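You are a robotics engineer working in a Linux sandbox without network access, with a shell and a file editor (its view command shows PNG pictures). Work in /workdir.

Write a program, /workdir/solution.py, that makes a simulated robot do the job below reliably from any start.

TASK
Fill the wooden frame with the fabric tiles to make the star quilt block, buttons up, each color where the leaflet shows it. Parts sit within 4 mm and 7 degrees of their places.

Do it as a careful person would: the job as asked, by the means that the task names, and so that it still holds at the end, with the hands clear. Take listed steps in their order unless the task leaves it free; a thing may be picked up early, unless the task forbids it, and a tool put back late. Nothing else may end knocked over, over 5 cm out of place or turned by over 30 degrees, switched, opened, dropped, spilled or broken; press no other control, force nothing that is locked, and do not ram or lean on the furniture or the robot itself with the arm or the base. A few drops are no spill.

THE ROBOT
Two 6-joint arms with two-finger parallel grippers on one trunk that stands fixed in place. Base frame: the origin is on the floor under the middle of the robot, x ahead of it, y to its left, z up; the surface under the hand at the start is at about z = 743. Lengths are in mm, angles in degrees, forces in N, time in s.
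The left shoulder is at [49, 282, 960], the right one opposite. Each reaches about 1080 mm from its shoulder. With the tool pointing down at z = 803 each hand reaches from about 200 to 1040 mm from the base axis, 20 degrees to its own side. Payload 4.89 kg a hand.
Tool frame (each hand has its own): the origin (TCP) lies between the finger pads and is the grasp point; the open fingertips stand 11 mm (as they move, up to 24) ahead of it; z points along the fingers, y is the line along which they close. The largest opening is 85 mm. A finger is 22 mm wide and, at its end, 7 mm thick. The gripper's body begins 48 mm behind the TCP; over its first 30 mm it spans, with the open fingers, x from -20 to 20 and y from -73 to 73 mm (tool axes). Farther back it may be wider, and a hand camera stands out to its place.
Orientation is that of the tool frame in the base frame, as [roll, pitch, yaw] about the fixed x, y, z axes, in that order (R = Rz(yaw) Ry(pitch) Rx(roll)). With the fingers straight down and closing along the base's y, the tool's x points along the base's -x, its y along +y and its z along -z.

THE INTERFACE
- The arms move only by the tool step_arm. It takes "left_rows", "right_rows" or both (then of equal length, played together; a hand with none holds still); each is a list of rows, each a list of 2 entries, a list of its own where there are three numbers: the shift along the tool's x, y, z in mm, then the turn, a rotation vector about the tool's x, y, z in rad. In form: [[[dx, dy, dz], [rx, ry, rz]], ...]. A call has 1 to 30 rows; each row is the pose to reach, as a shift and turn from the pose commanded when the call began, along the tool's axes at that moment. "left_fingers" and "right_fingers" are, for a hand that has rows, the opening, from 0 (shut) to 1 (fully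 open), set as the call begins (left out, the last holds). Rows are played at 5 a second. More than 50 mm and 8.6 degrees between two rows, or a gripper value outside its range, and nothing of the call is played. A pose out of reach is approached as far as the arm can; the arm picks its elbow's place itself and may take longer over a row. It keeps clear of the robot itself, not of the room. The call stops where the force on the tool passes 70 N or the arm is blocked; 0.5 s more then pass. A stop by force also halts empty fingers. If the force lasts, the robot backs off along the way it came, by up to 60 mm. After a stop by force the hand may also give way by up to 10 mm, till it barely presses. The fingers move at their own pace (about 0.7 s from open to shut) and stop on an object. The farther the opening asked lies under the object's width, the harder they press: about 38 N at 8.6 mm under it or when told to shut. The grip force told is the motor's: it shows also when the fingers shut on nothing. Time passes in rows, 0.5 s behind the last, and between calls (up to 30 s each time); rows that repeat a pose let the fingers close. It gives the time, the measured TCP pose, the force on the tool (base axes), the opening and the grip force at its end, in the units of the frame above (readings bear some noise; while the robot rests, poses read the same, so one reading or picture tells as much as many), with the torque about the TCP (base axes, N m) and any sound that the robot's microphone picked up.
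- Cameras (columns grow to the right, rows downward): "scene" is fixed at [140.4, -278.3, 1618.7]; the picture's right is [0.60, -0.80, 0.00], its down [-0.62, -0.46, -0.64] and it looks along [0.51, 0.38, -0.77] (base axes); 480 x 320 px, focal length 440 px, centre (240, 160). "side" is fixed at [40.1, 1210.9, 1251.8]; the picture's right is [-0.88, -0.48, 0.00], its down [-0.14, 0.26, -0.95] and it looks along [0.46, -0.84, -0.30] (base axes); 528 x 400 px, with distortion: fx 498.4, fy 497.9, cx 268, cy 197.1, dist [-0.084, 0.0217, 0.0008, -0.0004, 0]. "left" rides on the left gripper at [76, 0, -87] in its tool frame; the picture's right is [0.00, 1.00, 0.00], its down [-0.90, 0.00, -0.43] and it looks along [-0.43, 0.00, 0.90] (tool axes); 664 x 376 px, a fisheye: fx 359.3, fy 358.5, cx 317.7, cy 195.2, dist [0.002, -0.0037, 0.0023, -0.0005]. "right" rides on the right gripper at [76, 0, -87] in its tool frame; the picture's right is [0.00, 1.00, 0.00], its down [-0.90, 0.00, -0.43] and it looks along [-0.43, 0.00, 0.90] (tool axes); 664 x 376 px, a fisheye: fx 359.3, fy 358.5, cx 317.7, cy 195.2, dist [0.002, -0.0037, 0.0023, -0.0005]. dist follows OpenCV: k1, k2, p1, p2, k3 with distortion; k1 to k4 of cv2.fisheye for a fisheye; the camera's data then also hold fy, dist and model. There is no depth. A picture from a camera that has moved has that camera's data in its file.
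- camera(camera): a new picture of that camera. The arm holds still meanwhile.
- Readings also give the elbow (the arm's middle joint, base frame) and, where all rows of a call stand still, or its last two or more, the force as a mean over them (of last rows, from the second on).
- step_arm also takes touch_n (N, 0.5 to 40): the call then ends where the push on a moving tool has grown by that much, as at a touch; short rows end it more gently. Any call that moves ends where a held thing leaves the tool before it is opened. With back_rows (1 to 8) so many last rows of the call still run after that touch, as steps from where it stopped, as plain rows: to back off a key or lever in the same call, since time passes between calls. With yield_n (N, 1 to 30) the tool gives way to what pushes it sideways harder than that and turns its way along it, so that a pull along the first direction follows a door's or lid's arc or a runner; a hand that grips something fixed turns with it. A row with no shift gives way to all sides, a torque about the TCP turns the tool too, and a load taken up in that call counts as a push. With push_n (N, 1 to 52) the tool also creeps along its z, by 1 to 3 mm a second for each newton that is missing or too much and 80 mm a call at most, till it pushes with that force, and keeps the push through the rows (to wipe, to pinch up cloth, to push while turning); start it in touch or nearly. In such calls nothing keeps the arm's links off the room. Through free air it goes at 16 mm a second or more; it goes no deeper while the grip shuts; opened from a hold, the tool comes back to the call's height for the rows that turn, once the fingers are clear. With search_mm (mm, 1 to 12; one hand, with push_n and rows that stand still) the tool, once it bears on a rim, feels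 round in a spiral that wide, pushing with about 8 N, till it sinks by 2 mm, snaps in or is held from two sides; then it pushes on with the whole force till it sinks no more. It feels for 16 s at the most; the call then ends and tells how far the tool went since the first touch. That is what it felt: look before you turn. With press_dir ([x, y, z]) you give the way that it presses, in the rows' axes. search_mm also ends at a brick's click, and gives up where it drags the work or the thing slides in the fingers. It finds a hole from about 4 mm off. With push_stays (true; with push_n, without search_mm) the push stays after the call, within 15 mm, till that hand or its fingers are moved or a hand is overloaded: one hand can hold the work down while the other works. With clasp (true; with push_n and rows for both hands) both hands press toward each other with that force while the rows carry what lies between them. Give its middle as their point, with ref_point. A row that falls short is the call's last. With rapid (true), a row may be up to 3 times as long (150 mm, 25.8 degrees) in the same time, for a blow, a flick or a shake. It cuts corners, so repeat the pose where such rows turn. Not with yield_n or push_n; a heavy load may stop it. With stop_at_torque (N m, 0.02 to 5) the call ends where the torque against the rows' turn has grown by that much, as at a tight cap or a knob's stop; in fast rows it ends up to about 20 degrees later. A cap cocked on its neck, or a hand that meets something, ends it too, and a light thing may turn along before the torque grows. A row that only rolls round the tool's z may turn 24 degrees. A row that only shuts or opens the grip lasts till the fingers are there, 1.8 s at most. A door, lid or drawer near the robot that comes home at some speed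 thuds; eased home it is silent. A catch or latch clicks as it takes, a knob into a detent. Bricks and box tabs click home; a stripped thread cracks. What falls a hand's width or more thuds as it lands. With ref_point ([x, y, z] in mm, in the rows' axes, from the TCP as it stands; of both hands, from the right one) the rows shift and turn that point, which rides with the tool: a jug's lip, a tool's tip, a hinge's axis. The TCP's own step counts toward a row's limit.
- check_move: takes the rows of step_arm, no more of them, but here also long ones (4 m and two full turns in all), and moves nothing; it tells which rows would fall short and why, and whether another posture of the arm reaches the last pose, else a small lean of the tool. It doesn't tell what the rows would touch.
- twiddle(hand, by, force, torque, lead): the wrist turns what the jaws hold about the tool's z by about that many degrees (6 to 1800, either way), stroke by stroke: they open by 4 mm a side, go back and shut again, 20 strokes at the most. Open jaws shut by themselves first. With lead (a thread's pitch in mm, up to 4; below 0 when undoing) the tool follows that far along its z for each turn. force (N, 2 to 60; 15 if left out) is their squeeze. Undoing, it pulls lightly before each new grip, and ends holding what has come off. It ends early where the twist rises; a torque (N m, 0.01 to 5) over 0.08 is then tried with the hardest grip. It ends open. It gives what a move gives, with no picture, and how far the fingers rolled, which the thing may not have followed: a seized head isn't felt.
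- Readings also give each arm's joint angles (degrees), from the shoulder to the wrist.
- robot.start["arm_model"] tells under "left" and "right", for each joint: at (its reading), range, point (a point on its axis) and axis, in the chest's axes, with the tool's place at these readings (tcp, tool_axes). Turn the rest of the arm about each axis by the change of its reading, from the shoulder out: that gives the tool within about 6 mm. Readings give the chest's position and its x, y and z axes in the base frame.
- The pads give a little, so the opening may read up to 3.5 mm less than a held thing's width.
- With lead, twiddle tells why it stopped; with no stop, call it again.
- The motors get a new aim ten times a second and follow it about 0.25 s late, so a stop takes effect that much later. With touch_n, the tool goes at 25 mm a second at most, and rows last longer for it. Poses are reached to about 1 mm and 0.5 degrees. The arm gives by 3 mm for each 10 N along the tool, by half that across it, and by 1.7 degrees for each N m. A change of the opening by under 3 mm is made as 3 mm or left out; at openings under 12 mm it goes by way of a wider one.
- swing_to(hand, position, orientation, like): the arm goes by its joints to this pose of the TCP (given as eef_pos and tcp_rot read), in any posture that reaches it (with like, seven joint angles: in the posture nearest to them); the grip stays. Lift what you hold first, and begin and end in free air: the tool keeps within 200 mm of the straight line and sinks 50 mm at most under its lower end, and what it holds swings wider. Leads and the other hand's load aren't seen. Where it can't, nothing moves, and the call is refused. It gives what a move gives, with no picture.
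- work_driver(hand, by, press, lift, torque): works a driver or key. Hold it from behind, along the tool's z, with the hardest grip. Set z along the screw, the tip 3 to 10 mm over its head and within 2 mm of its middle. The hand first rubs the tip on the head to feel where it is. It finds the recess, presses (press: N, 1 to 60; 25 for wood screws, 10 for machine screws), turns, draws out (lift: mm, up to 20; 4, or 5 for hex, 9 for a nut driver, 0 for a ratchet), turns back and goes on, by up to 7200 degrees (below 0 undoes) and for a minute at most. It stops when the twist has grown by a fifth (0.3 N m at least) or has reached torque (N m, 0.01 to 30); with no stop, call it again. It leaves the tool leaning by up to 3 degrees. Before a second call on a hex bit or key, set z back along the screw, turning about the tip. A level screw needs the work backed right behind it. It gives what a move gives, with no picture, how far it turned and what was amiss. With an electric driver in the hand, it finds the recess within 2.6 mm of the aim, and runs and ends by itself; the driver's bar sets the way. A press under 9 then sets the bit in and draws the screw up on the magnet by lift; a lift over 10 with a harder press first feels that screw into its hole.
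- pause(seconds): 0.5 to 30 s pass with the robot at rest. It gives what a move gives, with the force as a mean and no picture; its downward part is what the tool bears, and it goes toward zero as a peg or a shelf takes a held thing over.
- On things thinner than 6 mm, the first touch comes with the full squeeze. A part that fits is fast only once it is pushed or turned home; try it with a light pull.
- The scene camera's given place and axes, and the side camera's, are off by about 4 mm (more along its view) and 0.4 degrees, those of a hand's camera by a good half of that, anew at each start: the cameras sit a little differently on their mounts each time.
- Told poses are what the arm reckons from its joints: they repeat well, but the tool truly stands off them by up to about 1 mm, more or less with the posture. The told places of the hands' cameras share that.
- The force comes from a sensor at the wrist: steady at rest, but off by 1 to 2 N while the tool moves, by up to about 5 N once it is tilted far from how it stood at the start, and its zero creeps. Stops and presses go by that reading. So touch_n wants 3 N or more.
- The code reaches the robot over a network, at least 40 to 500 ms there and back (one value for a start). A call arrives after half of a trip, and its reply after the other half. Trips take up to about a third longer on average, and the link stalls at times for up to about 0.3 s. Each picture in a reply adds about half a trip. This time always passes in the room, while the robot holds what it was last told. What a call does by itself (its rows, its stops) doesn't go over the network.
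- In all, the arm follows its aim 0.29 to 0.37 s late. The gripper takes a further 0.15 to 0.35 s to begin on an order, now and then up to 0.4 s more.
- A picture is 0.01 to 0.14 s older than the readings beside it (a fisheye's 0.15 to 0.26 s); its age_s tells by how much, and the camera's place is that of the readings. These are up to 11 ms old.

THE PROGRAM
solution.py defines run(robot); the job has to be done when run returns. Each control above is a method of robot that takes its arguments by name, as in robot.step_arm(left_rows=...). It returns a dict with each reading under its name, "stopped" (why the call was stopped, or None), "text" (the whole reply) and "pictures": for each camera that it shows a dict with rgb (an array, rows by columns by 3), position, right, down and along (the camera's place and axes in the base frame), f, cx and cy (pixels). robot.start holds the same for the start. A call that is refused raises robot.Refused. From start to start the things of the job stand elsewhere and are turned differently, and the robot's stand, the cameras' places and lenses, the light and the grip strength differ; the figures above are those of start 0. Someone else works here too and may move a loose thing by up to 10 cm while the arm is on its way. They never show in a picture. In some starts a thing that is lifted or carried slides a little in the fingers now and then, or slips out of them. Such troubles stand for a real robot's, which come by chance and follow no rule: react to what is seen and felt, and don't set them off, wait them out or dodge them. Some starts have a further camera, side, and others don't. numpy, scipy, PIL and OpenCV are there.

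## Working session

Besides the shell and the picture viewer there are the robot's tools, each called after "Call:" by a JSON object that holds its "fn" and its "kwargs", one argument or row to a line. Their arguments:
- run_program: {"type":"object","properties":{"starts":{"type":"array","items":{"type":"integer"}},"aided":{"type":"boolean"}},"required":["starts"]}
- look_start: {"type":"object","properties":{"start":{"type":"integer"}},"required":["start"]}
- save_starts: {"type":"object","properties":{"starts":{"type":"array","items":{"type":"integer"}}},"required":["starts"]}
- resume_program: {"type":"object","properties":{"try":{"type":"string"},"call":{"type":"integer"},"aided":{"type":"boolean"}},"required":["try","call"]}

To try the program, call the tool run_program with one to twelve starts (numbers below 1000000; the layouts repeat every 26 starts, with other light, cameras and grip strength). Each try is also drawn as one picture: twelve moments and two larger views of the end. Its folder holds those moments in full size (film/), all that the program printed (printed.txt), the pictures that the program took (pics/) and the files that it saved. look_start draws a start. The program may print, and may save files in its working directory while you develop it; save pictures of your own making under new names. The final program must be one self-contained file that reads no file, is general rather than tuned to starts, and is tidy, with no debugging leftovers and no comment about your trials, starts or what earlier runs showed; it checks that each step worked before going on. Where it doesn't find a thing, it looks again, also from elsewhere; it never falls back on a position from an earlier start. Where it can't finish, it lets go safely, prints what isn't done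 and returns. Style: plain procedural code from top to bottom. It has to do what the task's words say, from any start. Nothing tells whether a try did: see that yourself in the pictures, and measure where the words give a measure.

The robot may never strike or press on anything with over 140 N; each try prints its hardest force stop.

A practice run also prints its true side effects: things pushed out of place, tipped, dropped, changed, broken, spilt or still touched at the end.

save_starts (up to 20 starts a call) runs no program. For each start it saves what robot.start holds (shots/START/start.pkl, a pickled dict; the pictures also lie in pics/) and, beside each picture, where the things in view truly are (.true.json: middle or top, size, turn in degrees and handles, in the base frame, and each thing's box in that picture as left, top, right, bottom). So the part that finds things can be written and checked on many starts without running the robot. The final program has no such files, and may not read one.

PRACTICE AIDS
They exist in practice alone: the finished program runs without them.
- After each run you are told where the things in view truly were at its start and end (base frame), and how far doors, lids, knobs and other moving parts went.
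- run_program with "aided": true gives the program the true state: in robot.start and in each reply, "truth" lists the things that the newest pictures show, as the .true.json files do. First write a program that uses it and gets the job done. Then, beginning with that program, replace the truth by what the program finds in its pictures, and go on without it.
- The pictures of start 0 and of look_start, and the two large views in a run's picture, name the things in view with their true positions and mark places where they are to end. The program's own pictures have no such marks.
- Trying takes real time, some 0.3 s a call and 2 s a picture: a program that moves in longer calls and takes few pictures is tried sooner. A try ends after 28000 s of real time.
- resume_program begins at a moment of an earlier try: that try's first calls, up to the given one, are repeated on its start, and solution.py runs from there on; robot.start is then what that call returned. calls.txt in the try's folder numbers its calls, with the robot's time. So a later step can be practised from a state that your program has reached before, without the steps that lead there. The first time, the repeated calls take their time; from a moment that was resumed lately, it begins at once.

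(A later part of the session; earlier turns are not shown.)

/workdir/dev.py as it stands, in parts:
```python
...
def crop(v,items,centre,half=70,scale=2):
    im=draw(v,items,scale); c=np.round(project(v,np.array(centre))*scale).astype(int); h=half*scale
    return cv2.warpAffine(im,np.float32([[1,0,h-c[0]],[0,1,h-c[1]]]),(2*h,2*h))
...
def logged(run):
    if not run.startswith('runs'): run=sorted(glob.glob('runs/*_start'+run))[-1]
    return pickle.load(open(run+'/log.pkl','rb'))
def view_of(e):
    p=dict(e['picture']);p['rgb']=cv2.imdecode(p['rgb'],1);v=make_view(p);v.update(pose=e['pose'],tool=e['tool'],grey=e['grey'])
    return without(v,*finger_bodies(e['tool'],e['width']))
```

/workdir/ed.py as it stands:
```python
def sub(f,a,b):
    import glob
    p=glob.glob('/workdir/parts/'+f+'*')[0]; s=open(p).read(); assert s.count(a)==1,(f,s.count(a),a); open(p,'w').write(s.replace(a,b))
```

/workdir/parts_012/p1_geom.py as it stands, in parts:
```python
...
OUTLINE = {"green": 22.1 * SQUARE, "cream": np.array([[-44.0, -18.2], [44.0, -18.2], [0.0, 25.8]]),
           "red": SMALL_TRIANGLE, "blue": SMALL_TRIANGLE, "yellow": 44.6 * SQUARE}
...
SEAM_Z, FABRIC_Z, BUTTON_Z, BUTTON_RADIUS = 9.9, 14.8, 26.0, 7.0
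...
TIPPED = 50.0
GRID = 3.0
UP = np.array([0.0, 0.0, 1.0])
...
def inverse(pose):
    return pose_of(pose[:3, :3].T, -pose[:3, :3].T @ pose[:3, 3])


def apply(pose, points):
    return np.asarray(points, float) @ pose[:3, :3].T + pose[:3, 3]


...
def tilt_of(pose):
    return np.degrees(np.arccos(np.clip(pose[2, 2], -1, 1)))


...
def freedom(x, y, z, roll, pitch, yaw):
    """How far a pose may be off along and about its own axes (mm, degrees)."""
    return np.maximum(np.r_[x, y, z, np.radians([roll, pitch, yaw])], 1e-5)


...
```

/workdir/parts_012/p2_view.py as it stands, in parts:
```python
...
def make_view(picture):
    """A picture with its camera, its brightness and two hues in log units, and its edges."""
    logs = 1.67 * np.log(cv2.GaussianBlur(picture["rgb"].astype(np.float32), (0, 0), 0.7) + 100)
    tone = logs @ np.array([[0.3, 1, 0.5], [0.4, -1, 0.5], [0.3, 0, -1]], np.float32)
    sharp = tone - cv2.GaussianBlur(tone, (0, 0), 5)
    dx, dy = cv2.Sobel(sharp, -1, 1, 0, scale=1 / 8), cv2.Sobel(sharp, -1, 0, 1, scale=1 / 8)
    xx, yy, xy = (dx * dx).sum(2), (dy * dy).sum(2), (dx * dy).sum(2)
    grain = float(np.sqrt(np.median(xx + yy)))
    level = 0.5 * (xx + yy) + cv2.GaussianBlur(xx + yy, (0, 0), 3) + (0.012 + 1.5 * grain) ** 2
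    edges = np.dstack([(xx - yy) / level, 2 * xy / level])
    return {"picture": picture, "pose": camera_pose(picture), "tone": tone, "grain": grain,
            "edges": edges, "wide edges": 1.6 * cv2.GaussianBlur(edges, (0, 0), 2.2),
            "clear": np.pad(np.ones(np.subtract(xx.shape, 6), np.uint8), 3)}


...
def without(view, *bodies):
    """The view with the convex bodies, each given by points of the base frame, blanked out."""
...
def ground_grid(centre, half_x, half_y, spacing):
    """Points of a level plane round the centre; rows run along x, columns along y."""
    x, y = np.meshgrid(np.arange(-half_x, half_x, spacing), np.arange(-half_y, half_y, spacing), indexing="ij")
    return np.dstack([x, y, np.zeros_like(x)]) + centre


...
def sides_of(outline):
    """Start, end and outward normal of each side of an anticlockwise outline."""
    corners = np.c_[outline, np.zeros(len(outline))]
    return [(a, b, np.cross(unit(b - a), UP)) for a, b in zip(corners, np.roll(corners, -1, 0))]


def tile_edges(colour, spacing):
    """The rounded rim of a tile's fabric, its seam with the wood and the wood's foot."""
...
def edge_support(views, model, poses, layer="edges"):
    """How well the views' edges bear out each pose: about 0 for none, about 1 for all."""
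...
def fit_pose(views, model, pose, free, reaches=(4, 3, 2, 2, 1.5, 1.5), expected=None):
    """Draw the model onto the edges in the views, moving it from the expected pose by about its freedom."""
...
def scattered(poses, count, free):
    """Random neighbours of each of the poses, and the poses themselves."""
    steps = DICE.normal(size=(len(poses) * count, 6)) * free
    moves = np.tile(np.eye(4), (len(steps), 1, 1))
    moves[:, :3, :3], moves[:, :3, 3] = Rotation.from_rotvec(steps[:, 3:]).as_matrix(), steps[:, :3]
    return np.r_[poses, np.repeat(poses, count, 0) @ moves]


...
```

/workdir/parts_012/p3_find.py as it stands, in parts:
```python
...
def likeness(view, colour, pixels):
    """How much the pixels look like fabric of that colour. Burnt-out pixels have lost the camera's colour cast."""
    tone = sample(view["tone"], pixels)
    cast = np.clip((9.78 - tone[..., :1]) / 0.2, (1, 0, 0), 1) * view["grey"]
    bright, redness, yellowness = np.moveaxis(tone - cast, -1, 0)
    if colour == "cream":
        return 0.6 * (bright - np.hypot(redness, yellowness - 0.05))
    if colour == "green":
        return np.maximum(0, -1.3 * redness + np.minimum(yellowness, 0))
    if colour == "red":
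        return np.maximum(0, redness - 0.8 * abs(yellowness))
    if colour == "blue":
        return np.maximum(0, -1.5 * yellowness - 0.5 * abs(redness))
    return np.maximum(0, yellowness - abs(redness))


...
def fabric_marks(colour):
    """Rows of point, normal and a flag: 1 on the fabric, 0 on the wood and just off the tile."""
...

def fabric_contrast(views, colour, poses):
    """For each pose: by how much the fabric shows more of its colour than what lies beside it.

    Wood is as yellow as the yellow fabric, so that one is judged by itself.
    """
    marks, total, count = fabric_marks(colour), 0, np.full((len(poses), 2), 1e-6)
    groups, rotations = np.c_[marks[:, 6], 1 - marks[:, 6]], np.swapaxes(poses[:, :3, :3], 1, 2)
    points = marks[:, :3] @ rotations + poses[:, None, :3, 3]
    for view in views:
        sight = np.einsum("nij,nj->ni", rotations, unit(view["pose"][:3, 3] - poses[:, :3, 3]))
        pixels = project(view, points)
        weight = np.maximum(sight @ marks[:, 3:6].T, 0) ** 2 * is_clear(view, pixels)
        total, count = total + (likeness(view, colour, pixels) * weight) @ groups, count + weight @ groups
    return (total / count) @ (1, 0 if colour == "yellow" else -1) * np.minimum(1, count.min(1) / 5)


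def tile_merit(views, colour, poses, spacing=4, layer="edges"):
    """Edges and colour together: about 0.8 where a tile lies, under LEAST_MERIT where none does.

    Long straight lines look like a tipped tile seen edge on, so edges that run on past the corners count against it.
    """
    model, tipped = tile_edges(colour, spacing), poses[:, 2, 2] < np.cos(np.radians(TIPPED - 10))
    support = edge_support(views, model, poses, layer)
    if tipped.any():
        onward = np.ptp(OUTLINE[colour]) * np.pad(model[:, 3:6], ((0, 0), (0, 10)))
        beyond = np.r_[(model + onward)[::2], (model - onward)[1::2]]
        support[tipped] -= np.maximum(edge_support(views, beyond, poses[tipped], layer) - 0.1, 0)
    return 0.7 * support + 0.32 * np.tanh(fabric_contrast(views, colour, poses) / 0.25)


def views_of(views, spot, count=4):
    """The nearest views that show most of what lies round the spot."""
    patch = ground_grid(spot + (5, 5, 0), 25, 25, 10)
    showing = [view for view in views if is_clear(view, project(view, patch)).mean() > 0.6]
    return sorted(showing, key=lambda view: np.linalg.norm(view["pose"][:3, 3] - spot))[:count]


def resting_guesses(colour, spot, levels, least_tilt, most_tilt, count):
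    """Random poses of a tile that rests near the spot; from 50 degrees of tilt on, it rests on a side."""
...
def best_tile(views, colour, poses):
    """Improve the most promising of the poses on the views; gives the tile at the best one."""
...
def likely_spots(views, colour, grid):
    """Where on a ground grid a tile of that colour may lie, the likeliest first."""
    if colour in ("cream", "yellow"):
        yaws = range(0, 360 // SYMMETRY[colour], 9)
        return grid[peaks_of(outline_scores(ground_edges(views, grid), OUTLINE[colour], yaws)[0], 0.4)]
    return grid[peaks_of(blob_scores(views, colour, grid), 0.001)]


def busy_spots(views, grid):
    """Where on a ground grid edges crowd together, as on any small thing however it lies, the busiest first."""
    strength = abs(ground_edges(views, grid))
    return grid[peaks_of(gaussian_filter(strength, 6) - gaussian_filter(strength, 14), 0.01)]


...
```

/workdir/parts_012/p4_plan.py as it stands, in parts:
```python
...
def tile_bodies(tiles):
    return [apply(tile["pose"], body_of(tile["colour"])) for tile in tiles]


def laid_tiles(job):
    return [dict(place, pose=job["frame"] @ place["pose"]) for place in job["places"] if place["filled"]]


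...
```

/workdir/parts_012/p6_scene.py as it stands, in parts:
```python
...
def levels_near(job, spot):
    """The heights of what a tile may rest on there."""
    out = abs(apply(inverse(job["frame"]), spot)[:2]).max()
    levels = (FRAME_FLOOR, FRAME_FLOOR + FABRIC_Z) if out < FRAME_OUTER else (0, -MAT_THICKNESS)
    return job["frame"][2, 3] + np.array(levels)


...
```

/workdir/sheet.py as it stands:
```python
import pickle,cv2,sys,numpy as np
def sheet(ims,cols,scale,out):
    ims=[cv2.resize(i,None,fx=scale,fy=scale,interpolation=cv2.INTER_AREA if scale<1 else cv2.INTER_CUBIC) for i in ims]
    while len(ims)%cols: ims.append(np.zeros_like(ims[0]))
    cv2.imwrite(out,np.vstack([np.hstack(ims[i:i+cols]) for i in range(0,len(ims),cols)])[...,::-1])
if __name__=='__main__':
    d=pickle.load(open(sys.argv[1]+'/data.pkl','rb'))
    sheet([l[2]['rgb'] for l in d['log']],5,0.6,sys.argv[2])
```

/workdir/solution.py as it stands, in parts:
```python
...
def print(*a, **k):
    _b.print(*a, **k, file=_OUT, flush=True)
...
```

```bash
cd /workdir && python rep.py 100 104 105 106; grep -v "found\|sits\|frame\|lowered\|slid\|down\|held" runs/012_start104/trace.txt | sed 's/  #[0-9]*\(  #[0-9]*\)*\(  #[0-9]*\)/\2/' | cut -c1-150 | head -120
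```

```text
100 t=3674 plans=97 final off 2.2 yaw 0.7 sup 0.60 con 0.26 | T-DROP green #40:shift green None inf #40:nudge left -1.0 [97. #44:shift green None inf #44:nudge left -4.7 [ g#48:w0.0 g#52:pre0.56 g#52:w0.0 g#56:pre0.59 g#56:w0.0 g#60:pre0.56 g#60:w0.0 g#64:w0.0 g#85:w0.0 g#89:pre0.59 g#89:w0.0 g#93:w0.0 g#97:pre0.58 g#97:w0.0 g#101:w0.0 g#105:pre0.56 g#105:w0.0 T-DROP cream #125:shift green left 0.0 c#126:pre0.56 c#126:w0.0 #130:shift green left 0.0 c#131:w0.0 #135:shift green left 0.0 c#136:pre0.56 c#136:w0.0 #140:shift green left 0.0 c#141:pre0.57 c#141:w0.0 #145:shift green left 0.0 c#146:pre0.59 c#146:w0.0 #153:shift green left 0.0 c#154:pre0.58 c#154:w0.0 #158:shift green left 0.0 c#159:pre0.56 c#159:w0.0 #180:shift green left 0.0 c#181:pre0.59 c#181:w0.0 #185:shift green left 0.0 c#186:pre0.59 c#186:w0.0 #190:shift green left 0.0 c#191:pre0.58 c#191:w0.0 #195:shift green left 0.0 c#196:pre0.57 c#196:w0.0 #200:shift green left 0.0 c#201:w0.0 #2
104 t=5663 plans=151 final off 2.2 yaw 1.1 sup 0.54 con 0.08 | T-DROP green #40:shift green left 8.9 T-DROP cream c#84:pre0.44 c#88:pre0.40 c#92:pre0.43 c#96:pre0.38 c#100:pre0.57 c#100:w30.0 c#104:w30.0 c#125:w30.0 c#129:pre0.36 c#133:pre0.40 c#137:w30.0 c#141:pre0.33 c#145:pre0.42 T-DROP red #162:shift red right 4.9 #173:shift cream right 0.6 b#174:pre0.41 #178:shift cream right 0.6 b#179:pre0.31 #183:shift cream right 0.6 b#184:pre0.37 T-DROP blue #198:shift cream right 0.6 b#199:pre0.41 #203:shift cream right 0.6 b#204:pre0.42 #208:shift cream right 0.6 b#209:pre0.42 #213:shift cream right 0.6 b#214:pre0.42 #218:shift cream right 0.6 b#219:pre0.39 #223:shift cream right 0.6 b#224:pre0.37 #228:shift cream right 0.6 b#229:pre0.30 #250:shift cream right 0.6 b#251:pre0.43 #255:shift cream right 0.9 b#256:pre0.59 b#256:w29.6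 #260:shift cream right 1.0 b#261:pre0.48 b#261:w30.4 #265:shift cream right 0.7 b#266:pre0.48 b#266:w30.0 #270:shift cream righ
105 t=596 plans=24 final off 1.5 yaw 1.0 sup 0.58 con 0.23 | g#28:down2.4 T-DROP green T-DROP cream T-DROP red r#67:frame(0.39 -0.13 0.13 0.68) b#79:held(1.2 0.8 10.8 0.43) T-DROP blue T-DROP yellow
106 t=926 plans=29 final off 1.4 yaw 1.0 sup 0.58 con 0.24 | g#24:pre-0.00 T-DROP green T-DROP cream c#52:held(1.2 0.4 -1.7 0.48) c#52:down2.4 r#61:held(0.6 -0.9 -8.7 0.41) T-DROP red r#81:held(-1.1 -0.6 -11.7 0.97) r#82:held(-1 -0.5 -11.7 0.97) #96:shift blue right 43.9 T-DROP blue #105:shift blue None inf #105:nudge left -25.6 [60. #109:shift blue right 4.0 T-DROP yellow
  #3calibrate left [705.2 152.7 758.8] -2.27 1.01
  #7calibrate right [705.  153.2 759. ] -2.34 1.0
  #9leaflet 0.88 [ 0.16 -0.21  0.15 -0.2   0.16 -0.21  0.16 -0.2 ] 176.0
96 green left 0.0 True [ 11. 261.  -0.] 0 to [ 68. -68.] lean 0
  #24  before grip 0.87
  gripped 13.6 [-0.4 -0.2 -0. ]
149 green left 0.0 True [101. 168.   0.] 0 to [-67.  68.] lean 0
  #27  before grip 0.92
  gripped 14.0 [-0.  -0.6  0.1]
171 green left 0.6 True [-147. -167.   -0.] 20 to [68. 67.] lean 0
182 green left 0.7 True [-146. -168.   -1.] 20 to [68. 67.] lean 0
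  #33  before grip 0.71
  gripped 14.0 [-0.3 -0.5  0.1]
T-DROP green
A green tile has slipped out; it will be taken up again.
208 green right 0.0 True [  30. -335.    0.] 0 to [-68. -67.] lean 0
  #37  before grip 0.91
  gripped 13.6 [-0.6 -0.5 -0.9]
239 green None inf True [40.  2. 34.] 142 to [68. 67.] lean 180
  #40shift green left 8.9 [476.01178372  56.609453   759.0441287 ]
  #41  before grip 0.91
  gripped 15.2 [-0.7 -0.9  0. ]
284 green left 0.0 True [-222. -103.  -10.] 0 to [68. 67.] lean 0
  #45  before grip 0.95
  gripped 13.6 [-0.1  0.1 -0.4]
308 cream left 0.0 True [-13. 356.   0.] 0 to [ 0. 71.] lean 0
  #48  before grip 0.76
  gripped 14.0 [ 0.3  0.  -0.1]
331 cream left 0.2 True [ -73. -369.    0.] 0 to [71. -0.] lean 0
  #51  before grip 0.8
  gripped 13.6 [-0.6 -0.   0.1]
T-DROP cream
A cream tile has slipped out; it will be taken up again.
379 cream left 0.7 True [-174.  221.   -5.] 16 to [71. -0.] lean 0
406 cream left 0.7 True [-173.  220.   -5.] 10 to [71. -0.] lean 0
  #61  before grip 0.79
  gripped 13.6 [ 0.5 -0.1  0.2]
442 cream right 0.5 True [ 108. -190.    0.] 0 to [  0. -71.] lean 0
  #64  before grip 0.9
  gripped 13.6 [ 0.2 -0.1  0.2]
514 cream right 1.4 True [21. -7. 14.] 27 to [-71.   0.] lean 0
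534 cream right 0.8 True [ 22. -10.  10.] 18 to [-71.   0.] lean 0
  #84  before grip 0.44
A cream tile could not be taken where it was seen; looking again.
565 cream right 0.9 True [ 22. -10.   9.] 19 to [-71.   0.] lean 0
  #88  before grip 0.4
A cream tile could not be taken where it was seen; looking again.
595 cream right 1.1 True [ 24. -11.  10.] 19 to [-71.   0.] lean 0
  #92  before grip 0.43
A cream tile could not be taken where it was seen; looking again.
627 cream right 0.8 True [ 24. -11.  10.] 19 to [-71.   0.] lean 0
  #96  before grip 0.38
A cream tile could not be taken where it was seen; looking again.
658 cream left 1.3 True [ 24. -11.   9.] 19 to [-71.   0.] lean 0
  #100  before grip 0.57
  gripped 30.0 [ -0.3  -0.  -10. ]
A cream tile could not be taken where it was seen; looking again.
678 cream left 1.0 True [ 23. -11.   9.] 18 to [-71.   0.] lean 0
  #104  before grip 0.61
  gripped 30.0 [ 0.  -0.1 -9.8]
A cream tile could not be taken where it was seen; looking again.
744 cream right 3.8 True [26. -9. 21.] 48 to [-71.   0.] lean 9
790 cream left 0.8 True [ 27. -12.   9.] 18 to [-71.   0.] lean 0
  #125  before grip 0.65
  gripped 30.0 [ -0.9   0.5 -17. ]
A cream tile could not be taken where it was seen; looking again.
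811 cream right 0.8 True [ 24. -11.  10.] 19 to [-71.   0.] lean 0
  #129  before grip 0.36
A cream tile could not be taken where it was seen; looking again.
843 cream right 1.4 True [ 25. -11.  10.] 19 to [-71.   0.] lean 0
  #133  before grip 0.4
A cream tile could not be taken where it was seen; looking again.
875 cream left 1.7 True [ 24. -11.  10.] 19 to [-71.   0.] lean 0
  #137  before grip 0.61
  gripped 30.0 [ -0.7   0.3 -16.5]
A cream tile could not be taken where it was seen; looking again.
895 cream right 1.2 True [ 27. -12.   9.] 19 to [-71.   0.] lean 0
  #141  before grip 0.33
A cream tile could not be taken where it was seen; looking again.
927 cream right 1.6 True [ 24. -11.   9.] 19 to [-71.   0.] lean 0
  #145  before grip 0.42
A cream tile could not be taken where it was seen; looking again.
958 red left 1.8 True [ 25. 160.  -0.] 0 to [-32.  58.] lean 0
  #149  before grip 0.88
  gripped 14.0 [-0.7 -0.5  0.1]
983 red left 1.8 True [-186. -258.  -10.] 0 to [58. 32.] lean 0
  #152  before grip 0.9
  gripped 13.6 [-0.5 -0.2 -0.4]
1007 red right 1.4 True [ -34. -250.    0.] 0 to [-58. -32.] lean 9
  #155  before grip 0.91
  gripped 14.0 [-0.6 -0.1 -0.2]
T-DROP red
A red tile has slipped out; it will be taken up again.
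1040 red right 1.5 True [  96. -270.    0.] 0 to [-58. -32.] lean 9
  #159  before grip 0.98
  gripped 14.0 [ 0.3  0.6 -0.5]
1065 red None inf True [-82.   8.  23.] 90 to [ 32. -58.] lean 180
  #162shift red right 4.9 [455.01178372  77.609453   759.04412633]
  #163  before grip 0.74
  gripped 15.2 [-0.5 -0.6 -0.1]
1101 red left 1.8 True [-247.  -85.  -10.] 0 to [ 32. -58.] lean 0
  #167  before grip 0.95
  gripped 14.0 [-0.4  0.  -0.7]
1133 blue left 1.8 True [  30. -165.    0.] 0 to [-32. -58.] lean 0
  #170  before grip 0.95
  gripped 13.6 [-0.2  0.3 -0.1]
1154 blue left 1.8 False [ 25. -11.   9.] 19 to [ 58. -32.] lean 0
  #173shift cream right 0.6 [476.01178372  62.609453   758.84466661]
  #174  before grip 0.41
1184 blue left 1.8 False [ 27. -11.  10.] 18 to [ 58. -32.] lean 0
  #178shift cream right 0.6 [476.01178372  59.609453   758.84466661]
  #179  before grip 0.31
1217 blue left 2.0 False [ 26. -11.  10.] 19 to [ 58. -32.] lean 0
  #183shift cream right 0.6 [476.01178372  62.609453   758.84466661]
  #184  before grip 0.37
1250 blue left 2.1 True [-167.  150.  -10.] 0 to [32. 58.] lean 0
  #188  before grip 1.01
  gripped 14.0 [-0.1 -0.1 -0.3]
T-DROP blue
A blue tile has slipped out; it will be taken up again.
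```

View /workdir/runs/012_start104/film.png

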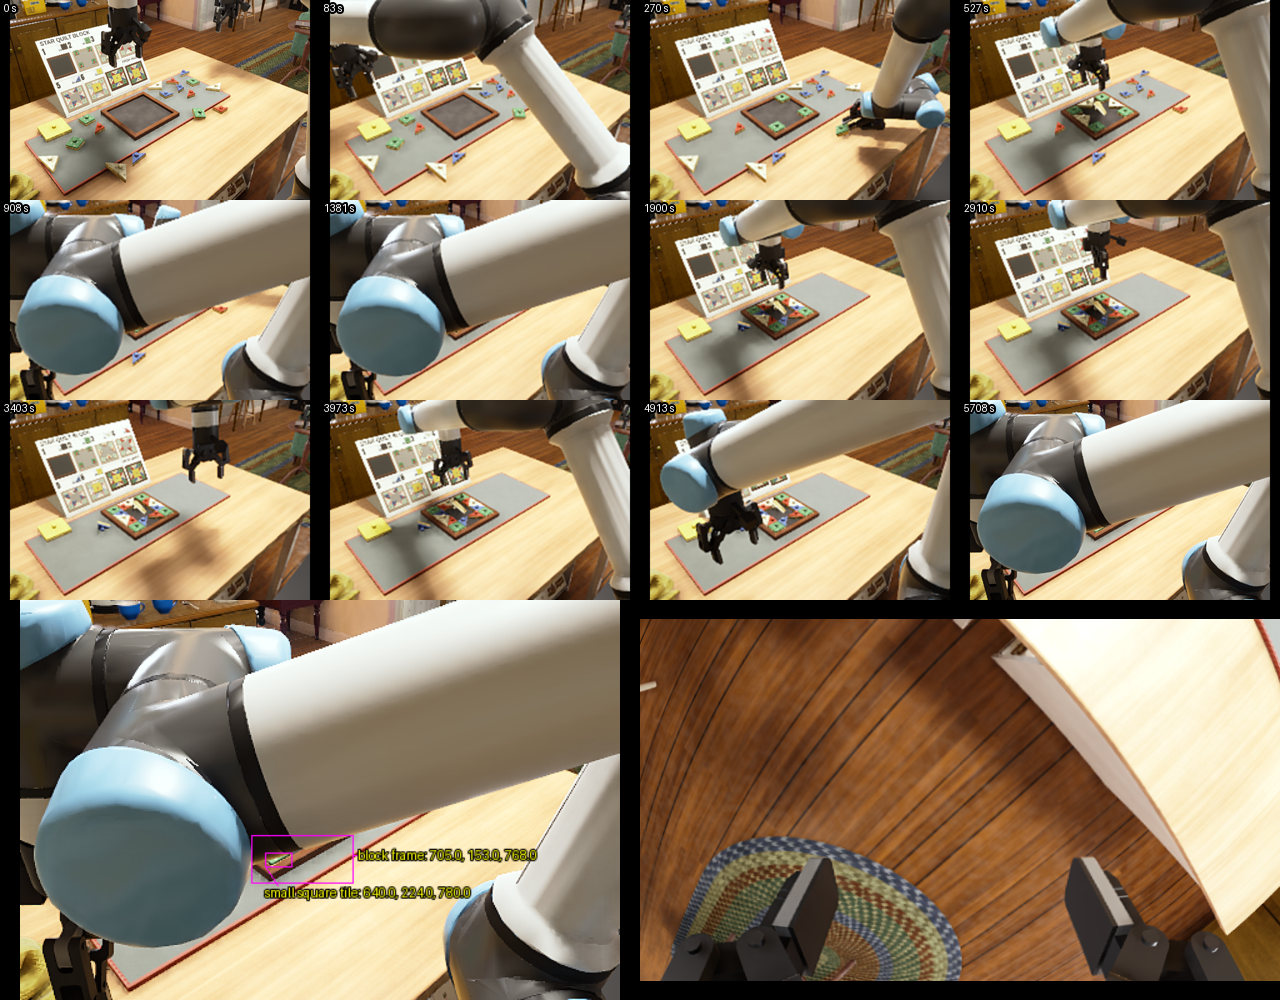

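```bash
cd /workdir && cat dev.py | head -60; cat t27.py; cat t26.py
```

```text
import glob,pickle,sys,time
src=''.join(open(f).read() for f in sorted(glob.glob('/workdir/parts/p*.py')))
open('/workdir/built.py','w').write(src)
from built import *
import built
from sheet import sheet
np.set_printoptions(precision=2,suppress=True,linewidth=170)
MOUNT=pose_of(Rotation.from_euler('xyz',[-25.46,0.04,90],degrees=True).as_matrix(),[75.35,-1.5,-87.35])
def load(run):
    d=pickle.load(open(run+'/data.pkl','rb')); V=[]
    for tag,h,c,tp in d['log']:
        v=make_view(c); v['tool']=pose_of(tp[1],tp[0]); v=without(v,*finger_bodies(v['tool'],85)); v['tag']=tag; v['hand']=h; V.append(v)
    return d,V
def true_frame(t):
    z=np.mean([t['centre'][2]-9.5,t['foot_top_z'][0],t['foot_top_z'][0]])
    return shift(*t['centre'][:2],z)@turn('z',wrapped(t['yaw'],90))
def draw(v,items,scale=1,mask=True):
    im=v['picture']['rgb'].copy()
    if mask: im[cv2.morphologyEx(v['clear'],cv2.MORPH_GRADIENT,np.ones((2,2)))>0]=(255,0,255)
    im=cv2.resize(im,None,fx=scale,fy=scale,interpolation=cv2.INTER_CUBIC)
    for m,p in items:
        _,px,n,s=edges_in_view(v,m,p[None])
        for q in px[s]: cv2.circle(im,tuple(np.round(((q+.5)*scale-.5)*16).astype(int)),12,(0,255,255),-1,cv2.LINE_AA,4)
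    return im
def crop(v,items,centre,half=70,scale=2):
    im=draw(v,items,scale); c=np.round(project(v,np.array(centre))*scale).astype(int); h=half*scale
    return cv2.warpAffine(im,np.float32([[1,0,h-c[0]],[0,1,h-c[1]]]),(2*h,2*h))
def calibrated(run,told=False,verbose=False):
    d,V=load(run); F=true_frame(d['truth'][0]); fr={}
    for h in HANDS:
        vs=[v for v in V if v['hand']==h]
        m0=nudged(np.eye(4),np.mean([step_between(v['tool'],v['pose']) for v in vs],0))
        if told:
            for v in vs: v['tool']=v['pose']@inverse(m0)
        fv=[v for v in vs if v['tag'] in('frame',)]
        m,fr[h]=fit_mount(fv,m0,F)
        for v in vs:
            v['pose']=v['tool']@m
            v['clear'][3:-3,3:-3]=1; v['clear']=without(v,*finger_bodies(v['tool'],85))['clear']
        if verbose:
            s=step_between(m0,m);s[3:]*=57.3;q=step_between(F,fr[h]);q[3:]*=57.3
            dv=np.array([step_between(fr[h],fit_pose([v],frame_edges(6),fr[h],freedom(3,3,0,0,0,2)))[:2] for v in vs if v['tag']!='close' and edges_in_view(v,frame_edges(6),fr[h][None])[3].mean()>.35])
            print(run[-7:],h[0],s,q[[0,1,2,5]],np.sqrt((dv**2).mean(0)),len(dv))
    return d,V,fr
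K={'large square tile':'yellow','small square tile':'green','large triangle tile':'cream','small triangle tile':'red'}
def true_tiles(T):
    out=[];n=0
    for t in T:
        if t['name'] not in K: continue
        k=K[t['name']]
        if k=='red':
            n+=1
            if n>4:k='blue'
        out.append((k,np.array(t['centre']),t['yaw']+(180 if k=='cream' else 0),t['tilt']))
    return out
def bbc(k,p): return apply(p,np.r_[(OUTLINE[k].max(0)+OUTLINE[k].min(0))/2,13])
def prepared(run):
    d,V,fr=calibrated(run);F=fr['left']
    for h in HANDS:
        ring=apply(fr[h],[(x,s*118,0) for x in range(-100,100,10) for s in(1,-1)])
from dev import *
import io,contextlib
for a in sys.argv[1:]:
    r,i,k=a.split(':');i=int(i);D=logged(r);L=D['log'];job=D['job'];e=L[i]
    for p,f in zip(job['places'],e['filled']): p['filled']=bool(f)
    job['frame']=e['frame'];job['loose']=list(e['loose']);V=[view_of(x) for x in L[i-2:i+1]]
    A=sum(np.eye(3)-np.outer(v['pose'][:3,2],v['pose'][:3,2]) for v in V);spot=np.linalg.solve(A,sum((np.eye(3)-np.outer(v['pose'][:3,2],v['pose'][:3,2]))@v['pose'][:3,3] for v in V));d=np.linalg.norm(V[0]['pose'][:3,3]-spot)
    o=io.StringIO();t=time.time()
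    with contextlib.redirect_stdout(o): find_tiles(job,V,k,ground_grid(spot,.75*d,.75*d,GRID))
    print(a,'%.0fs'%(time.time()-t),' '.join(';'.join(o.getvalue().replace('found '+k,'').splitlines()[:3]).split()))
if len(sys.argv)==2: sheet([draw(v,[(tile_edges(k,3),job['loose'][-1]['pose'])],mask=False)[20:356,130:510].copy() for v in V],3,.9,'v/a.png')
from dev import *
ims=[]
for a in sys.argv[1:]:
    r,i=a.split(':');i=int(i);L=logged(r)['log'];e=L[i];v=view_of(e)
    im=draw(v,[(tile_edges(t['colour'],5),t['pose']) for t in L[min(i+2,len(L)-1)]['loose']],mask=False)[40:340,150:490].copy();cv2.putText(im,a,(5,22),0,.7,(0,0,255),2);ims.append(im)
sheet(ims,3,1,'v/a.png')
```

```bash
cd /workdir && python t26.py 104:81 104:82 104:83 104:84 100:49 100:50 100:51 100:52 100:45; grep -v "sits\|frame\|lowered\|slid\|down\|held" runs/012_start100/trace.txt | sed 's/  #[0-9]*\(  #[0-9]*\)*\(  #[0-9]*\)/\2/' | cut -c1-150 | sed -n '/T-DROP green/,+40p'
```

```text
T-DROP green
A green tile has slipped out; it will be taken up again.
  #30  found green [18. 60. 33.] 142 0.82
172 green left 0.2 True [   1. -350.   -1.] 0 to [-68. -67.] lean 0
  #31  before grip 0.85
  gripped 14.0 [-0.6 -0.5 -0.1]
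199 green left 0.3 True [-166.  117.   -4.] 13 to [-67.  68.] lean 0
  #36  found green [-166.  116.   -5.] 12 0.87
209 green left 0.3 True [-166.  116.   -5.] 12 to [-67.  68.] lean 0
  #37  before grip 0.81
  gripped 13.5 [-0.   0.4  0.5]
234 green None inf True [18. 60. 33.] 142 to [68. 67.] lean 180
  #40shift green None inf [498.77643884 213.12957137 752.48711529]
nudge left -1.0 [97.  0. 10.] [ 0.  0. -1.]
  #43  found green [17. 57. 34.] 141 0.72
263 green None inf True [17. 57. 34.] 141 to [68. 67.] lean 180
  #44shift green None inf [498.77643884 213.12957137 752.48711529]
nudge left -4.7 [ 20. 112.  10.] [ 0.  0. -1.]
  #47  found green [35. 61. 23.] 0 0.62
  found green [35. 61. 23.] 0 0.61
  found green [133. 145.  18.] 40 0.29
  found green [137. -60.  14.] 40 0.29
  found green [114. 200. -10.] 0 0.22
  found green [131.  54.  10.] 3 0.22
  found green [ 51. 191.  11.] 30 0.18
  found green [-67.  87.   9.] 101 0
  found green [ 54. -77.  21.] 38 0
296 green left 0.3 True [35. 61. 23.] 0 to [68. 67.] lean 0
  #48  before grip 0.62
  gripped 0.0 [-0.7 -0.2 -0.6]
A green tile could not be taken where it was seen; looking again.
  #51  found green [36. 61. 23.] 0 0.63
  found green [36. 61. 23.] 0 0.63
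  found green [36. 61. 23.] 0 0.63
  found green [141.  56.   8.] 40 0.3
  found green [113. 196.  -6.] 6 0.24
  found green [147. 135.  27.] 127 0.23
  found green [-116.   36.   -1.] 39 0.22
  found green [-48.  90.  23.] 89 0.17
  found green [-11. 176.  -5.] 7 0.16
330 green left 0.2 True [36. 61. 23.] 0 to [68. 67.] lean 0
```

View /workdir/v/a.png

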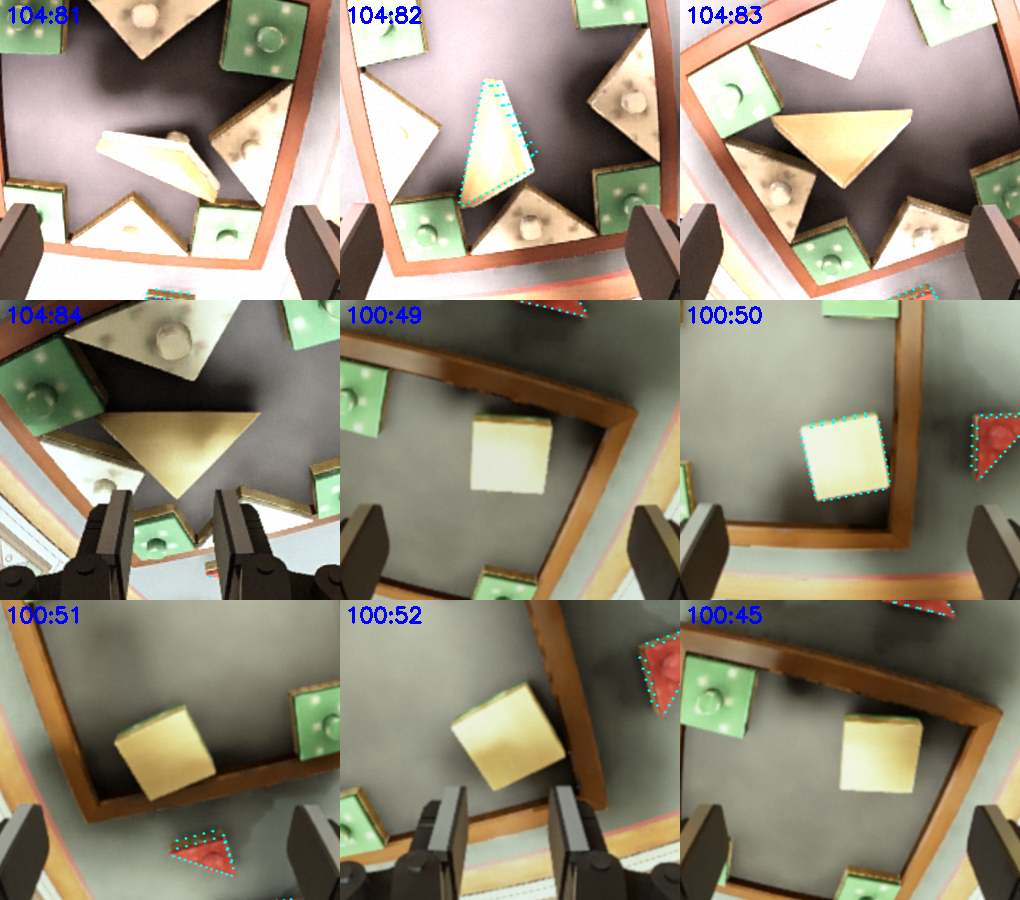

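```bash
cd /workdir && cat > t29.py <<'E'
from dev import *
for a in sys.argv[1:]:
    r,i,k=a.split(':');i=int(i);D=logged(r);L=D['log'];job=D['job'];e=L[i]
    job['frame']=e['frame'];V=[view_of(x) for x in L[i-2:i+1]]
    for p,f in zip(job['places'],e['filled']): p['filled']=bool(f)
    V=[without(v,*tile_bodies([t for t in laid_tiles(job) if t['colour']==k])) for v in V]
    A=sum(np.eye(3)-np.outer(v['pose'][:3,2],v['pose'][:3,2]) for v in V);spot=np.linalg.solve(A,sum((np.eye(3)-np.outer(v['pose'][:3,2],v['pose'][:3,2]))@v['pose'][:3,3] for v in V))
    for tilts in ((0, 0, 2500), (6, 26, 5000), (24, TIPPED, 8000), (85, 145, 16000), (TIPPED, 180, 16000),(180,180,2500)):
        o=[]
        for _ in range(3):
            t=best_tile(V,k,resting_guesses(k,spot,levels_near(job,spot),*tilts))
            o.append('%3.0f m%.2f s%.2f c%.2f z%.0f'%(tilt_of(t['pose']),t['merit'],edge_support(V,tile_edges(k,4),t['pose'][None])[0],fabric_contrast(V,k,t['pose'][None])[0],tile_bodies([t])[0][:,2].min()-job['frame'][2,3]))
        print(a,tilts[:2],' | '.join(o))
E
python t29.py 104:83:cream 104:99:cream 100:51:green; grep -A1 "#83  found\|#99  found" runs/012_start104/trace.txt | cut -c1-100
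```

```text
104:83:cream (0, 0)  16 m0.70 s0.58 c0.38 z3 |  18 m0.72 s0.60 c0.41 z3 |  15 m0.69 s0.58 c0.36 z4
104:83:cream (6, 26)  24 m0.71 s0.61 c0.35 z4 |  22 m0.69 s0.56 c0.42 z4 |  18 m0.71 s0.59 c0.40 z3
104:83:cream (24, 50.0)  34 m0.66 s0.54 c0.34 z5 |  33 m0.66 s0.54 c0.35 z6 |  27 m0.66 s0.52 c0.41 z4
104:83:cream (85, 145)  93 m0.51 s0.29 c0.50 z-3 |  98 m0.47 s0.23 c0.45 z-2 |  91 m0.51 s0.30 c0.46 z1
104:83:cream (50.0, 180)  33 m0.61 s0.46 c0.38 z6 |  48 m0.67 s0.61 c0.24 z8 |  49 m0.65 s0.59 c0.24 z8
104:83:cream (180, 180) 174 m0.41 s0.57 c0.00 z3 | 177 m0.36 s0.50 c0.01 z4 | 175 m0.39 s0.57 c-0.01 z3
104:99:cream (0, 0)  13 m0.66 s0.53 c0.39 z3 |  17 m0.71 s0.59 c0.41 z4 |  17 m0.72 s0.60 c0.43 z4
104:99:cream (6, 26)  22 m0.70 s0.57 c0.43 z4 |  18 m0.72 s0.60 c0.40 z3 |  26 m0.68 s0.54 c0.43 z5
104:99:cream (24, 50.0)  30 m0.67 s0.52 c0.44 z4 |  30 m0.68 s0.57 c0.32 z5 |  28 m0.69 s0.60 c0.32 z5
104:99:cream (85, 145)  94 m0.50 s0.30 c0.37 z2 |  79 m0.53 s0.32 c0.51 z-6 |  77 m0.50 s0.30 c0.39 z1
104:99:cream (50.0, 180)  51 m0.57 s0.45 c0.27 z6 |  47 m0.58 s0.50 c0.23 z7 |  40 m0.59 s0.45 c0.32 z8
104:99:cream (180, 180) 176 m0.39 s0.56 c-0.00 z3 | 177 m0.37 s0.54 c-0.01 z4 | 167 m0.45 s0.58 c0.03 z-3
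100:51:green (0, 0)   1 m0.63 s0.89 c0.00 z21 |   1 m0.63 s0.90 c0.00 z20 |   1 m0.63 s0.89 c0.00 z20
100:51:green (6, 26)   2 m0.63 s0.89 c0.00 z20 |   5 m0.58 s0.83 c0.00 z18 |   1 m0.63 s0.90 c0.00 z20
100:51:green (24, 50.0)   1 m0.63 s0.90 c0.00 z20 |  14 m0.55 s0.77 c0.00 z15 |  15 m0.54 s0.76 c0.00 z14
100:51:green (85, 145) 155 m0.51 s0.72 c0.00 z11 | 158 m0.47 s0.65 c0.01 z7 | 163 m0.54 s0.75 c0.02 z9
100:51:green (50.0, 180) 179 m0.62 s0.85 c0.02 z10 | 179 m0.62 s0.85 c0.02 z10 | 179 m0.62 s0.85 c0.02 z10
100:51:green (180, 180) 179 m0.62 s0.85 c0.02 z10 | 179 m0.62 s0.85 c0.02 z10 | 179 m0.62 s0.85 c0.02 z10
  #81  #82  #83  found cream [ 22. -10.  10.] 18 0.72
534 cream right 0.8 True [ 22. -10.  10.] 18 to [-71.   0.] lean 0
--
  #97  #98  #99  found cream [ 24. -11.   9.] 19 0.72
658 cream left 1.3 True [ 24. -11.   9.] 19 to [-71.   0.] lean 0
```

```bash
cd /workdir && cat > t30.py <<'E'
from dev import *
r,i,k='104',83,'cream';D=logged(r);L=D['log'];job=D['job'];e=L[i]
job['frame']=e['frame'];V=[view_of(x) for x in L[i-2:i+1]]
for p,f in zip(job['places'],e['filled']): p['filled']=bool(f)
V=[without(v,*tile_bodies([t for t in laid_tiles(job) if t['colour']==k])) for v in V]
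spot=apply(job['frame'],(37,-7,20))
for _ in range(3):
    t=best_tile(V,k,resting_guesses(k,spot,levels_near(job,spot),85,145,16000)); print(tilt_of(t['pose']),t['merit'])
P=resting_guesses(k,spot,levels_near(job,spot)[:1],90,90,8000)
for keep,count,share in ((60,20,1),(24, 20, 1), (12, 30, 0.7), (8, 40, 0.4)):
    P=P[np.argsort(-edge_support(V,tile_edges(k,9),P,'wide edges'))[:keep]];P=scattered(P,count,share*freedom(2,2,2,5,5,5))
P=P[np.argsort(-edge_support(V,tile_edges(k,9),P))[:3]]
P=np.array([fit_pose(V,tile_edges(k,4),p,freedom(5,5,5,8,8,8)) for p in P])
print([round(tilt_of(p)) for p in P],tile_merit(V,k,P),edge_support(V,tile_edges(k,4),P),fabric_contrast(V,k,P),apply(inverse(job['frame']),P[0][:3,3]))
print(apply(inverse(job['frame']),likely_spots(V,k,ground_grid(spot,150,150,GRID))[:5]),apply(inverse(job['frame']),busy_spots(V,ground_grid(spot,150,150,GRID))[:5]))
sheet([crop(v,[(tile_edges(k,4),P[0])],spot,80,2) for v in V],3,1,'v/a.png')
E
python t30.py
```

```text
79.8318910038315 0.49008875761535065
88.33875845633574 0.513808529533192
113.98834938030335 0.4707661758453162
[114, 108, 105] [0.32 0.21 0.16] [0.45 0.34 0.36] [-0.   -0.02 -0.07] [ 21.8  -21.72  24.17]
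[[ 22.12 -10.56  20.  ]] [[ 189.5  -151.41   20.  ]
 [  30.61 -157.34   20.  ]
 [-113.68    8.39   20.  ]
 [  90.76  -80.04   20.  ]
 [  28.51  139.79   20.  ]]
```

View /workdir/v/a.png

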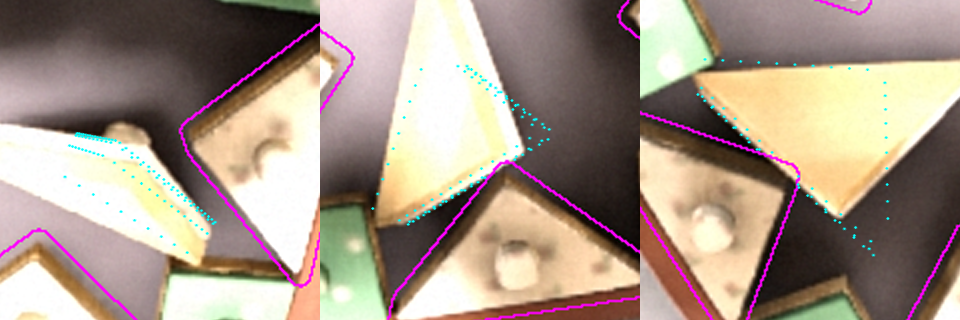

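```bash
cd /workdir && cat ed.py && python - <<'E'
from ed import sub
sub('p3','''    """How much the pixels look like fabric of that colour. Burnt-out pixels have lost the camera's colour cast."""''',
'''    """How much the pixels look like that colour of fabric, or wood. Burnt-out pixels have lost the colour cast."""''')
sub('p3','''    if colour == "cream":
        return 0.6''','''    if colour == "wood":
        return 0.4 * (bright + yellowness - abs(redness))
    if colour == "cream":
        return 0.6''')
sub('p3','''def fabric_contrast(views, colour, poses):
    """For each pose: by how much the fabric shows more of its colour than what lies beside it.

    Wood is as yellow as the yellow fabric, so that one is judged by itself.
    """
    marks, total, count = fabric_marks(colour), 0, np.full((len(poses), 2), 1e-6)
''','''def back_marks(colour):
    """Rows of point, normal and a flag: 1 on the tile's wooden back, 0 just off it."""
    return np.array([row for a, b, out in sides_of(OUTLINE[colour]) for point in np.linspace(a, b, 9)[1::2]
                     for row in (np.r_[0.8 * point, -UP, 1], np.r_[point + 5 * out, -UP, 0])])


def marks_contrast(views, marks, colour, poses):
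    """For each pose: by how much the flagged marks show more of the colour than the others.

    Wood is as yellow as the yellow fabric, so that one is judged by itself.
    """
    total, count = 0, np.full((len(poses), 2), 1e-6)
''')
sub('p3','''def tile_merit(''','''def tile_contrast(views, colour, poses):
    """How well the fabric stands out at each pose, or the back of a face-down tile whose shape tells its colour."""
    contrast, face_down = marks_contrast(views, fabric_marks(colour), colour, poses), poses[:, 2, 2] < -0.2
    if colour in ("green", "cream") and face_down.any():
        back = marks_contrast(views, back_marks(colour), "wood", poses[face_down])
        contrast[face_down] = np.maximum(contrast[face_down], back)
    return contrast


def tile_merit(''')
import re
for f in ('parts/p3_find.py','parts/p6_scene.py'):
    s=open(f).read().replace('fabric_contrast','tile_contrast');open(f,'w').write(s)
E
sed -i 's/fabric_contrast/tile_contrast/g' t29.py t30.py; python t29.py 104:83:cream 104:99:cream 100:51:green 100:43:green | grep -v "(0, 0)\|(24"
```

```text
def sub(f,a,b):
    import glob
    p=glob.glob('/workdir/parts/'+f+'*')[0]; s=open(p).read(); assert s.count(a)==1,(f,s.count(a),a); open(p,'w').write(s.replace(a,b))
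104:83:cream (6, 26)  24 m0.71 s0.61 c0.35 z4 |  22 m0.69 s0.56 c0.42 z4 |  18 m0.71 s0.59 c0.40 z3
104:83:cream (85, 145) 133 m0.84 s0.77 c0.42 z8 | 133 m0.83 s0.77 c0.41 z8 | 133 m0.84 s0.77 c0.41 z8
104:83:cream (50.0, 180) 133 m0.83 s0.76 c0.42 z8 | 133 m0.83 s0.77 c0.41 z8 | 134 m0.83 s0.76 c0.41 z9
104:83:cream (180, 180) 178 m0.61 s0.48 c0.32 z4 | 170 m0.64 s0.51 c0.37 z-1 | 165 m0.64 s0.49 c0.39 z1
104:99:cream (6, 26)  22 m0.70 s0.57 c0.43 z4 |  18 m0.72 s0.60 c0.40 z3 |  26 m0.68 s0.54 c0.43 z5
104:99:cream (85, 145) 133 m0.86 s0.80 c0.42 z8 | 133 m0.86 s0.80 c0.42 z9 | 133 m0.86 s0.80 c0.42 z8
104:99:cream (50.0, 180) 133 m0.86 s0.80 c0.42 z8 | 133 m0.86 s0.80 c0.42 z8 | 133 m0.86 s0.80 c0.42 z8
104:99:cream (180, 180) 174 m0.63 s0.49 c0.39 z-2 | 172 m0.64 s0.49 c0.40 z1 | 172 m0.65 s0.50 c0.41 z1
100:51:green (6, 26)   2 m0.63 s0.89 c0.00 z20 |   5 m0.58 s0.83 c0.00 z18 |   1 m0.63 s0.90 c0.00 z20
100:51:green (85, 145) 159 m0.83 s0.76 c0.40 z11 | 156 m0.81 s0.73 c0.40 z10 | 154 m0.80 s0.72 c0.40 z9
100:51:green (50.0, 180) 179 m0.89 s0.85 c0.42 z10 | 179 m0.89 s0.85 c0.42 z10 | 180 m0.89 s0.85 c0.42 z10
100:51:green (180, 180) 179 m0.90 s0.85 c0.42 z10 | 179 m0.89 s0.85 c0.42 z10 | 179 m0.89 s0.85 c0.42 z10
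100:43:green (6, 26)  15 m0.47 s0.65 c0.01 z15 |  32 m0.55 s0.79 c0.00 z10 |  29 m0.49 s0.70 c0.00 z12
100:43:green (85, 145) 142 m0.88 s0.84 c0.40 z8 | 142 m0.88 s0.84 c0.40 z9 | 142 m0.88 s0.84 c0.40 z9
100:43:green (50.0, 180) 142 m0.89 s0.85 c0.40 z8 | 142 m0.89 s0.85 c0.40 z8 | 143 m0.88 s0.84 c0.41 z8
100:43:green (180, 180) 175 m0.78 s0.69 c0.40 z11 | 176 m0.79 s0.70 c0.41 z10 | 175 m0.79 s0.70 c0.41 z10
```

```bash
cd /workdir && nproc && cat t28.py && sed -n 60,100p dev.py
```

```text
2
from dev import *
import io,contextlib
for r in sys.argv[1:]:
    D=logged(r);L=D['log'];job=D['job'];I=[i for i,e in enumerate(L[:30]) if e['who'][1]=='survey'];V=[view_of(L[i]) for i in I];ref=L[I[-1]+1]['loose']
    for p in job['places']: p['filled']=False
    job['frame']=L[I[0]]['frame'];job['loose']=[];g=ground_grid(job['centre']+(-40,0,SEAM_Z),*WORK_AREA,GRID);t=time.time()
    with contextlib.redirect_stdout(io.StringIO()):
        for c in 2*list(OUTLINE): find_tiles(job,V,c,g)
    d=[min([np.linalg.norm(a['pose'][:3,3]-b['pose'][:3,3]) for b in ref if b['colour']==a['colour']]+[999]) for a in job['loose']]
    print('%s:%d/%d d%.0f m%.2f %.0fs'%(r,len(d),len(ref),max(d),min(a['merit'] for a in job['loose']),time.time()-t),end=' | ',flush=True)
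        ring=apply(fr[h],[(x,s*118,0) for x in range(-100,100,10) for s in(1,-1)])
        g=np.median(np.concatenate([sample(v['tone'],project(v,ring))[is_clear(v,project(v,ring))] for v in V if v['hand']==h and v['tag']=='frame']),0)
        for v in V:
            if v['hand']==h: v['grey']=g
    return d,V,F
def logged(run):
    if not run.startswith('runs'): run=sorted(glob.glob('runs/*_start'+run))[-1]
    return pickle.load(open(run+'/log.pkl','rb'))
def view_of(e):
    p=dict(e['picture']);p['rgb']=cv2.imdecode(p['rgb'],1);v=make_view(p);v.update(pose=e['pose'],tool=e['tool'],grey=e['grey'])
    return without(v,*finger_bodies(e['tool'],e['width']))
```

```bash
cd /workdir && cat > t31.py <<'E'
from dev import *
for r in sys.argv[1:]:
    D=logged(r);L=D['log'];job=D['job'];I=[i for i,e in enumerate(L[:30]) if e['who'][1]=='survey'];V=[view_of(L[i]) for i in I];ref=L[I[-1]+1]['loose']
    job['frame']=L[I[0]]['frame'];o=[]
    for t in ref:
        k=t['colour']
        if k not in('cream','green') or t['merit']>0.8: continue
        spot=apply(t['pose'],SEAM_Z*UP);near=views_of(V,spot)
        b=[best_tile(near,k,resting_guesses(k,spot,levels_near(job,spot),*x)) for x in ((85,145,16000),(TIPPED,180,16000))]
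        b=max(b,key=lambda t:t['merit']*(tilt_of(t['pose'])>50))
        o.append('%s%.2f/%.2f@%.0f'%(k[0],t['merit'],b['merit'],tilt_of(b['pose'])))
    print(r,' '.join(o),flush=True)
E
(python t31.py 79 80 81 82 83 84 85 86 87 88 > o1.txt &  python t31.py 89 90 91 92 93 94 95 96 97 98 99 > o2.txt; wait); cat o1.txt o2.txt
```

```text
79 g0.77/0.41@63 g0.76/0.26@71 g0.76/0.35@105 g0.71/0.40@143
80 g0.77/0.50@72
81 
82 g0.79/0.29@121 g0.78/0.37@74 g0.77/0.31@97 g0.76/0.44@68
83 g0.76/0.38@78 g0.75/0.50@61 g0.75/0.30@82
84 g0.79/0.30@121
85 g0.76/0.34@143 g0.75/0.41@70 g0.74/0.32@141
86 g0.78/0.54@50
87 
88 g0.79/0.43@71 c0.75/0.64@167
89 g0.79/0.37@111
90 g0.80/0.35@62 g0.71/0.44@62 g0.70/0.47@72
91 g0.78/0.45@65 g0.73/0.32@112 g0.71/0.36@84 c0.79/0.78@180 c0.79/0.59@176 c0.74/0.58@178
92 g0.80/0.33@87 g0.79/0.40@72 g0.76/0.40@93 c0.79/0.72@179
93 g0.80/0.32@115 g0.77/0.33@68 g0.75/0.25@144 c0.75/0.48@144
94 g0.78/0.44@151 g0.74/0.33@71 g0.73/0.38@147 g0.71/0.24@122
95 g0.77/0.40@67 g0.77/0.28@81 g0.72/0.31@148 c0.79/0.68@176 c0.75/0.64@179
96 g0.78/0.32@135 g0.75/0.44@69 g0.72/0.42@75
97 
98 g0.79/0.35@122
99 g0.78/0.32@122 g0.77/0.50@63 g0.70/0.36@148
```

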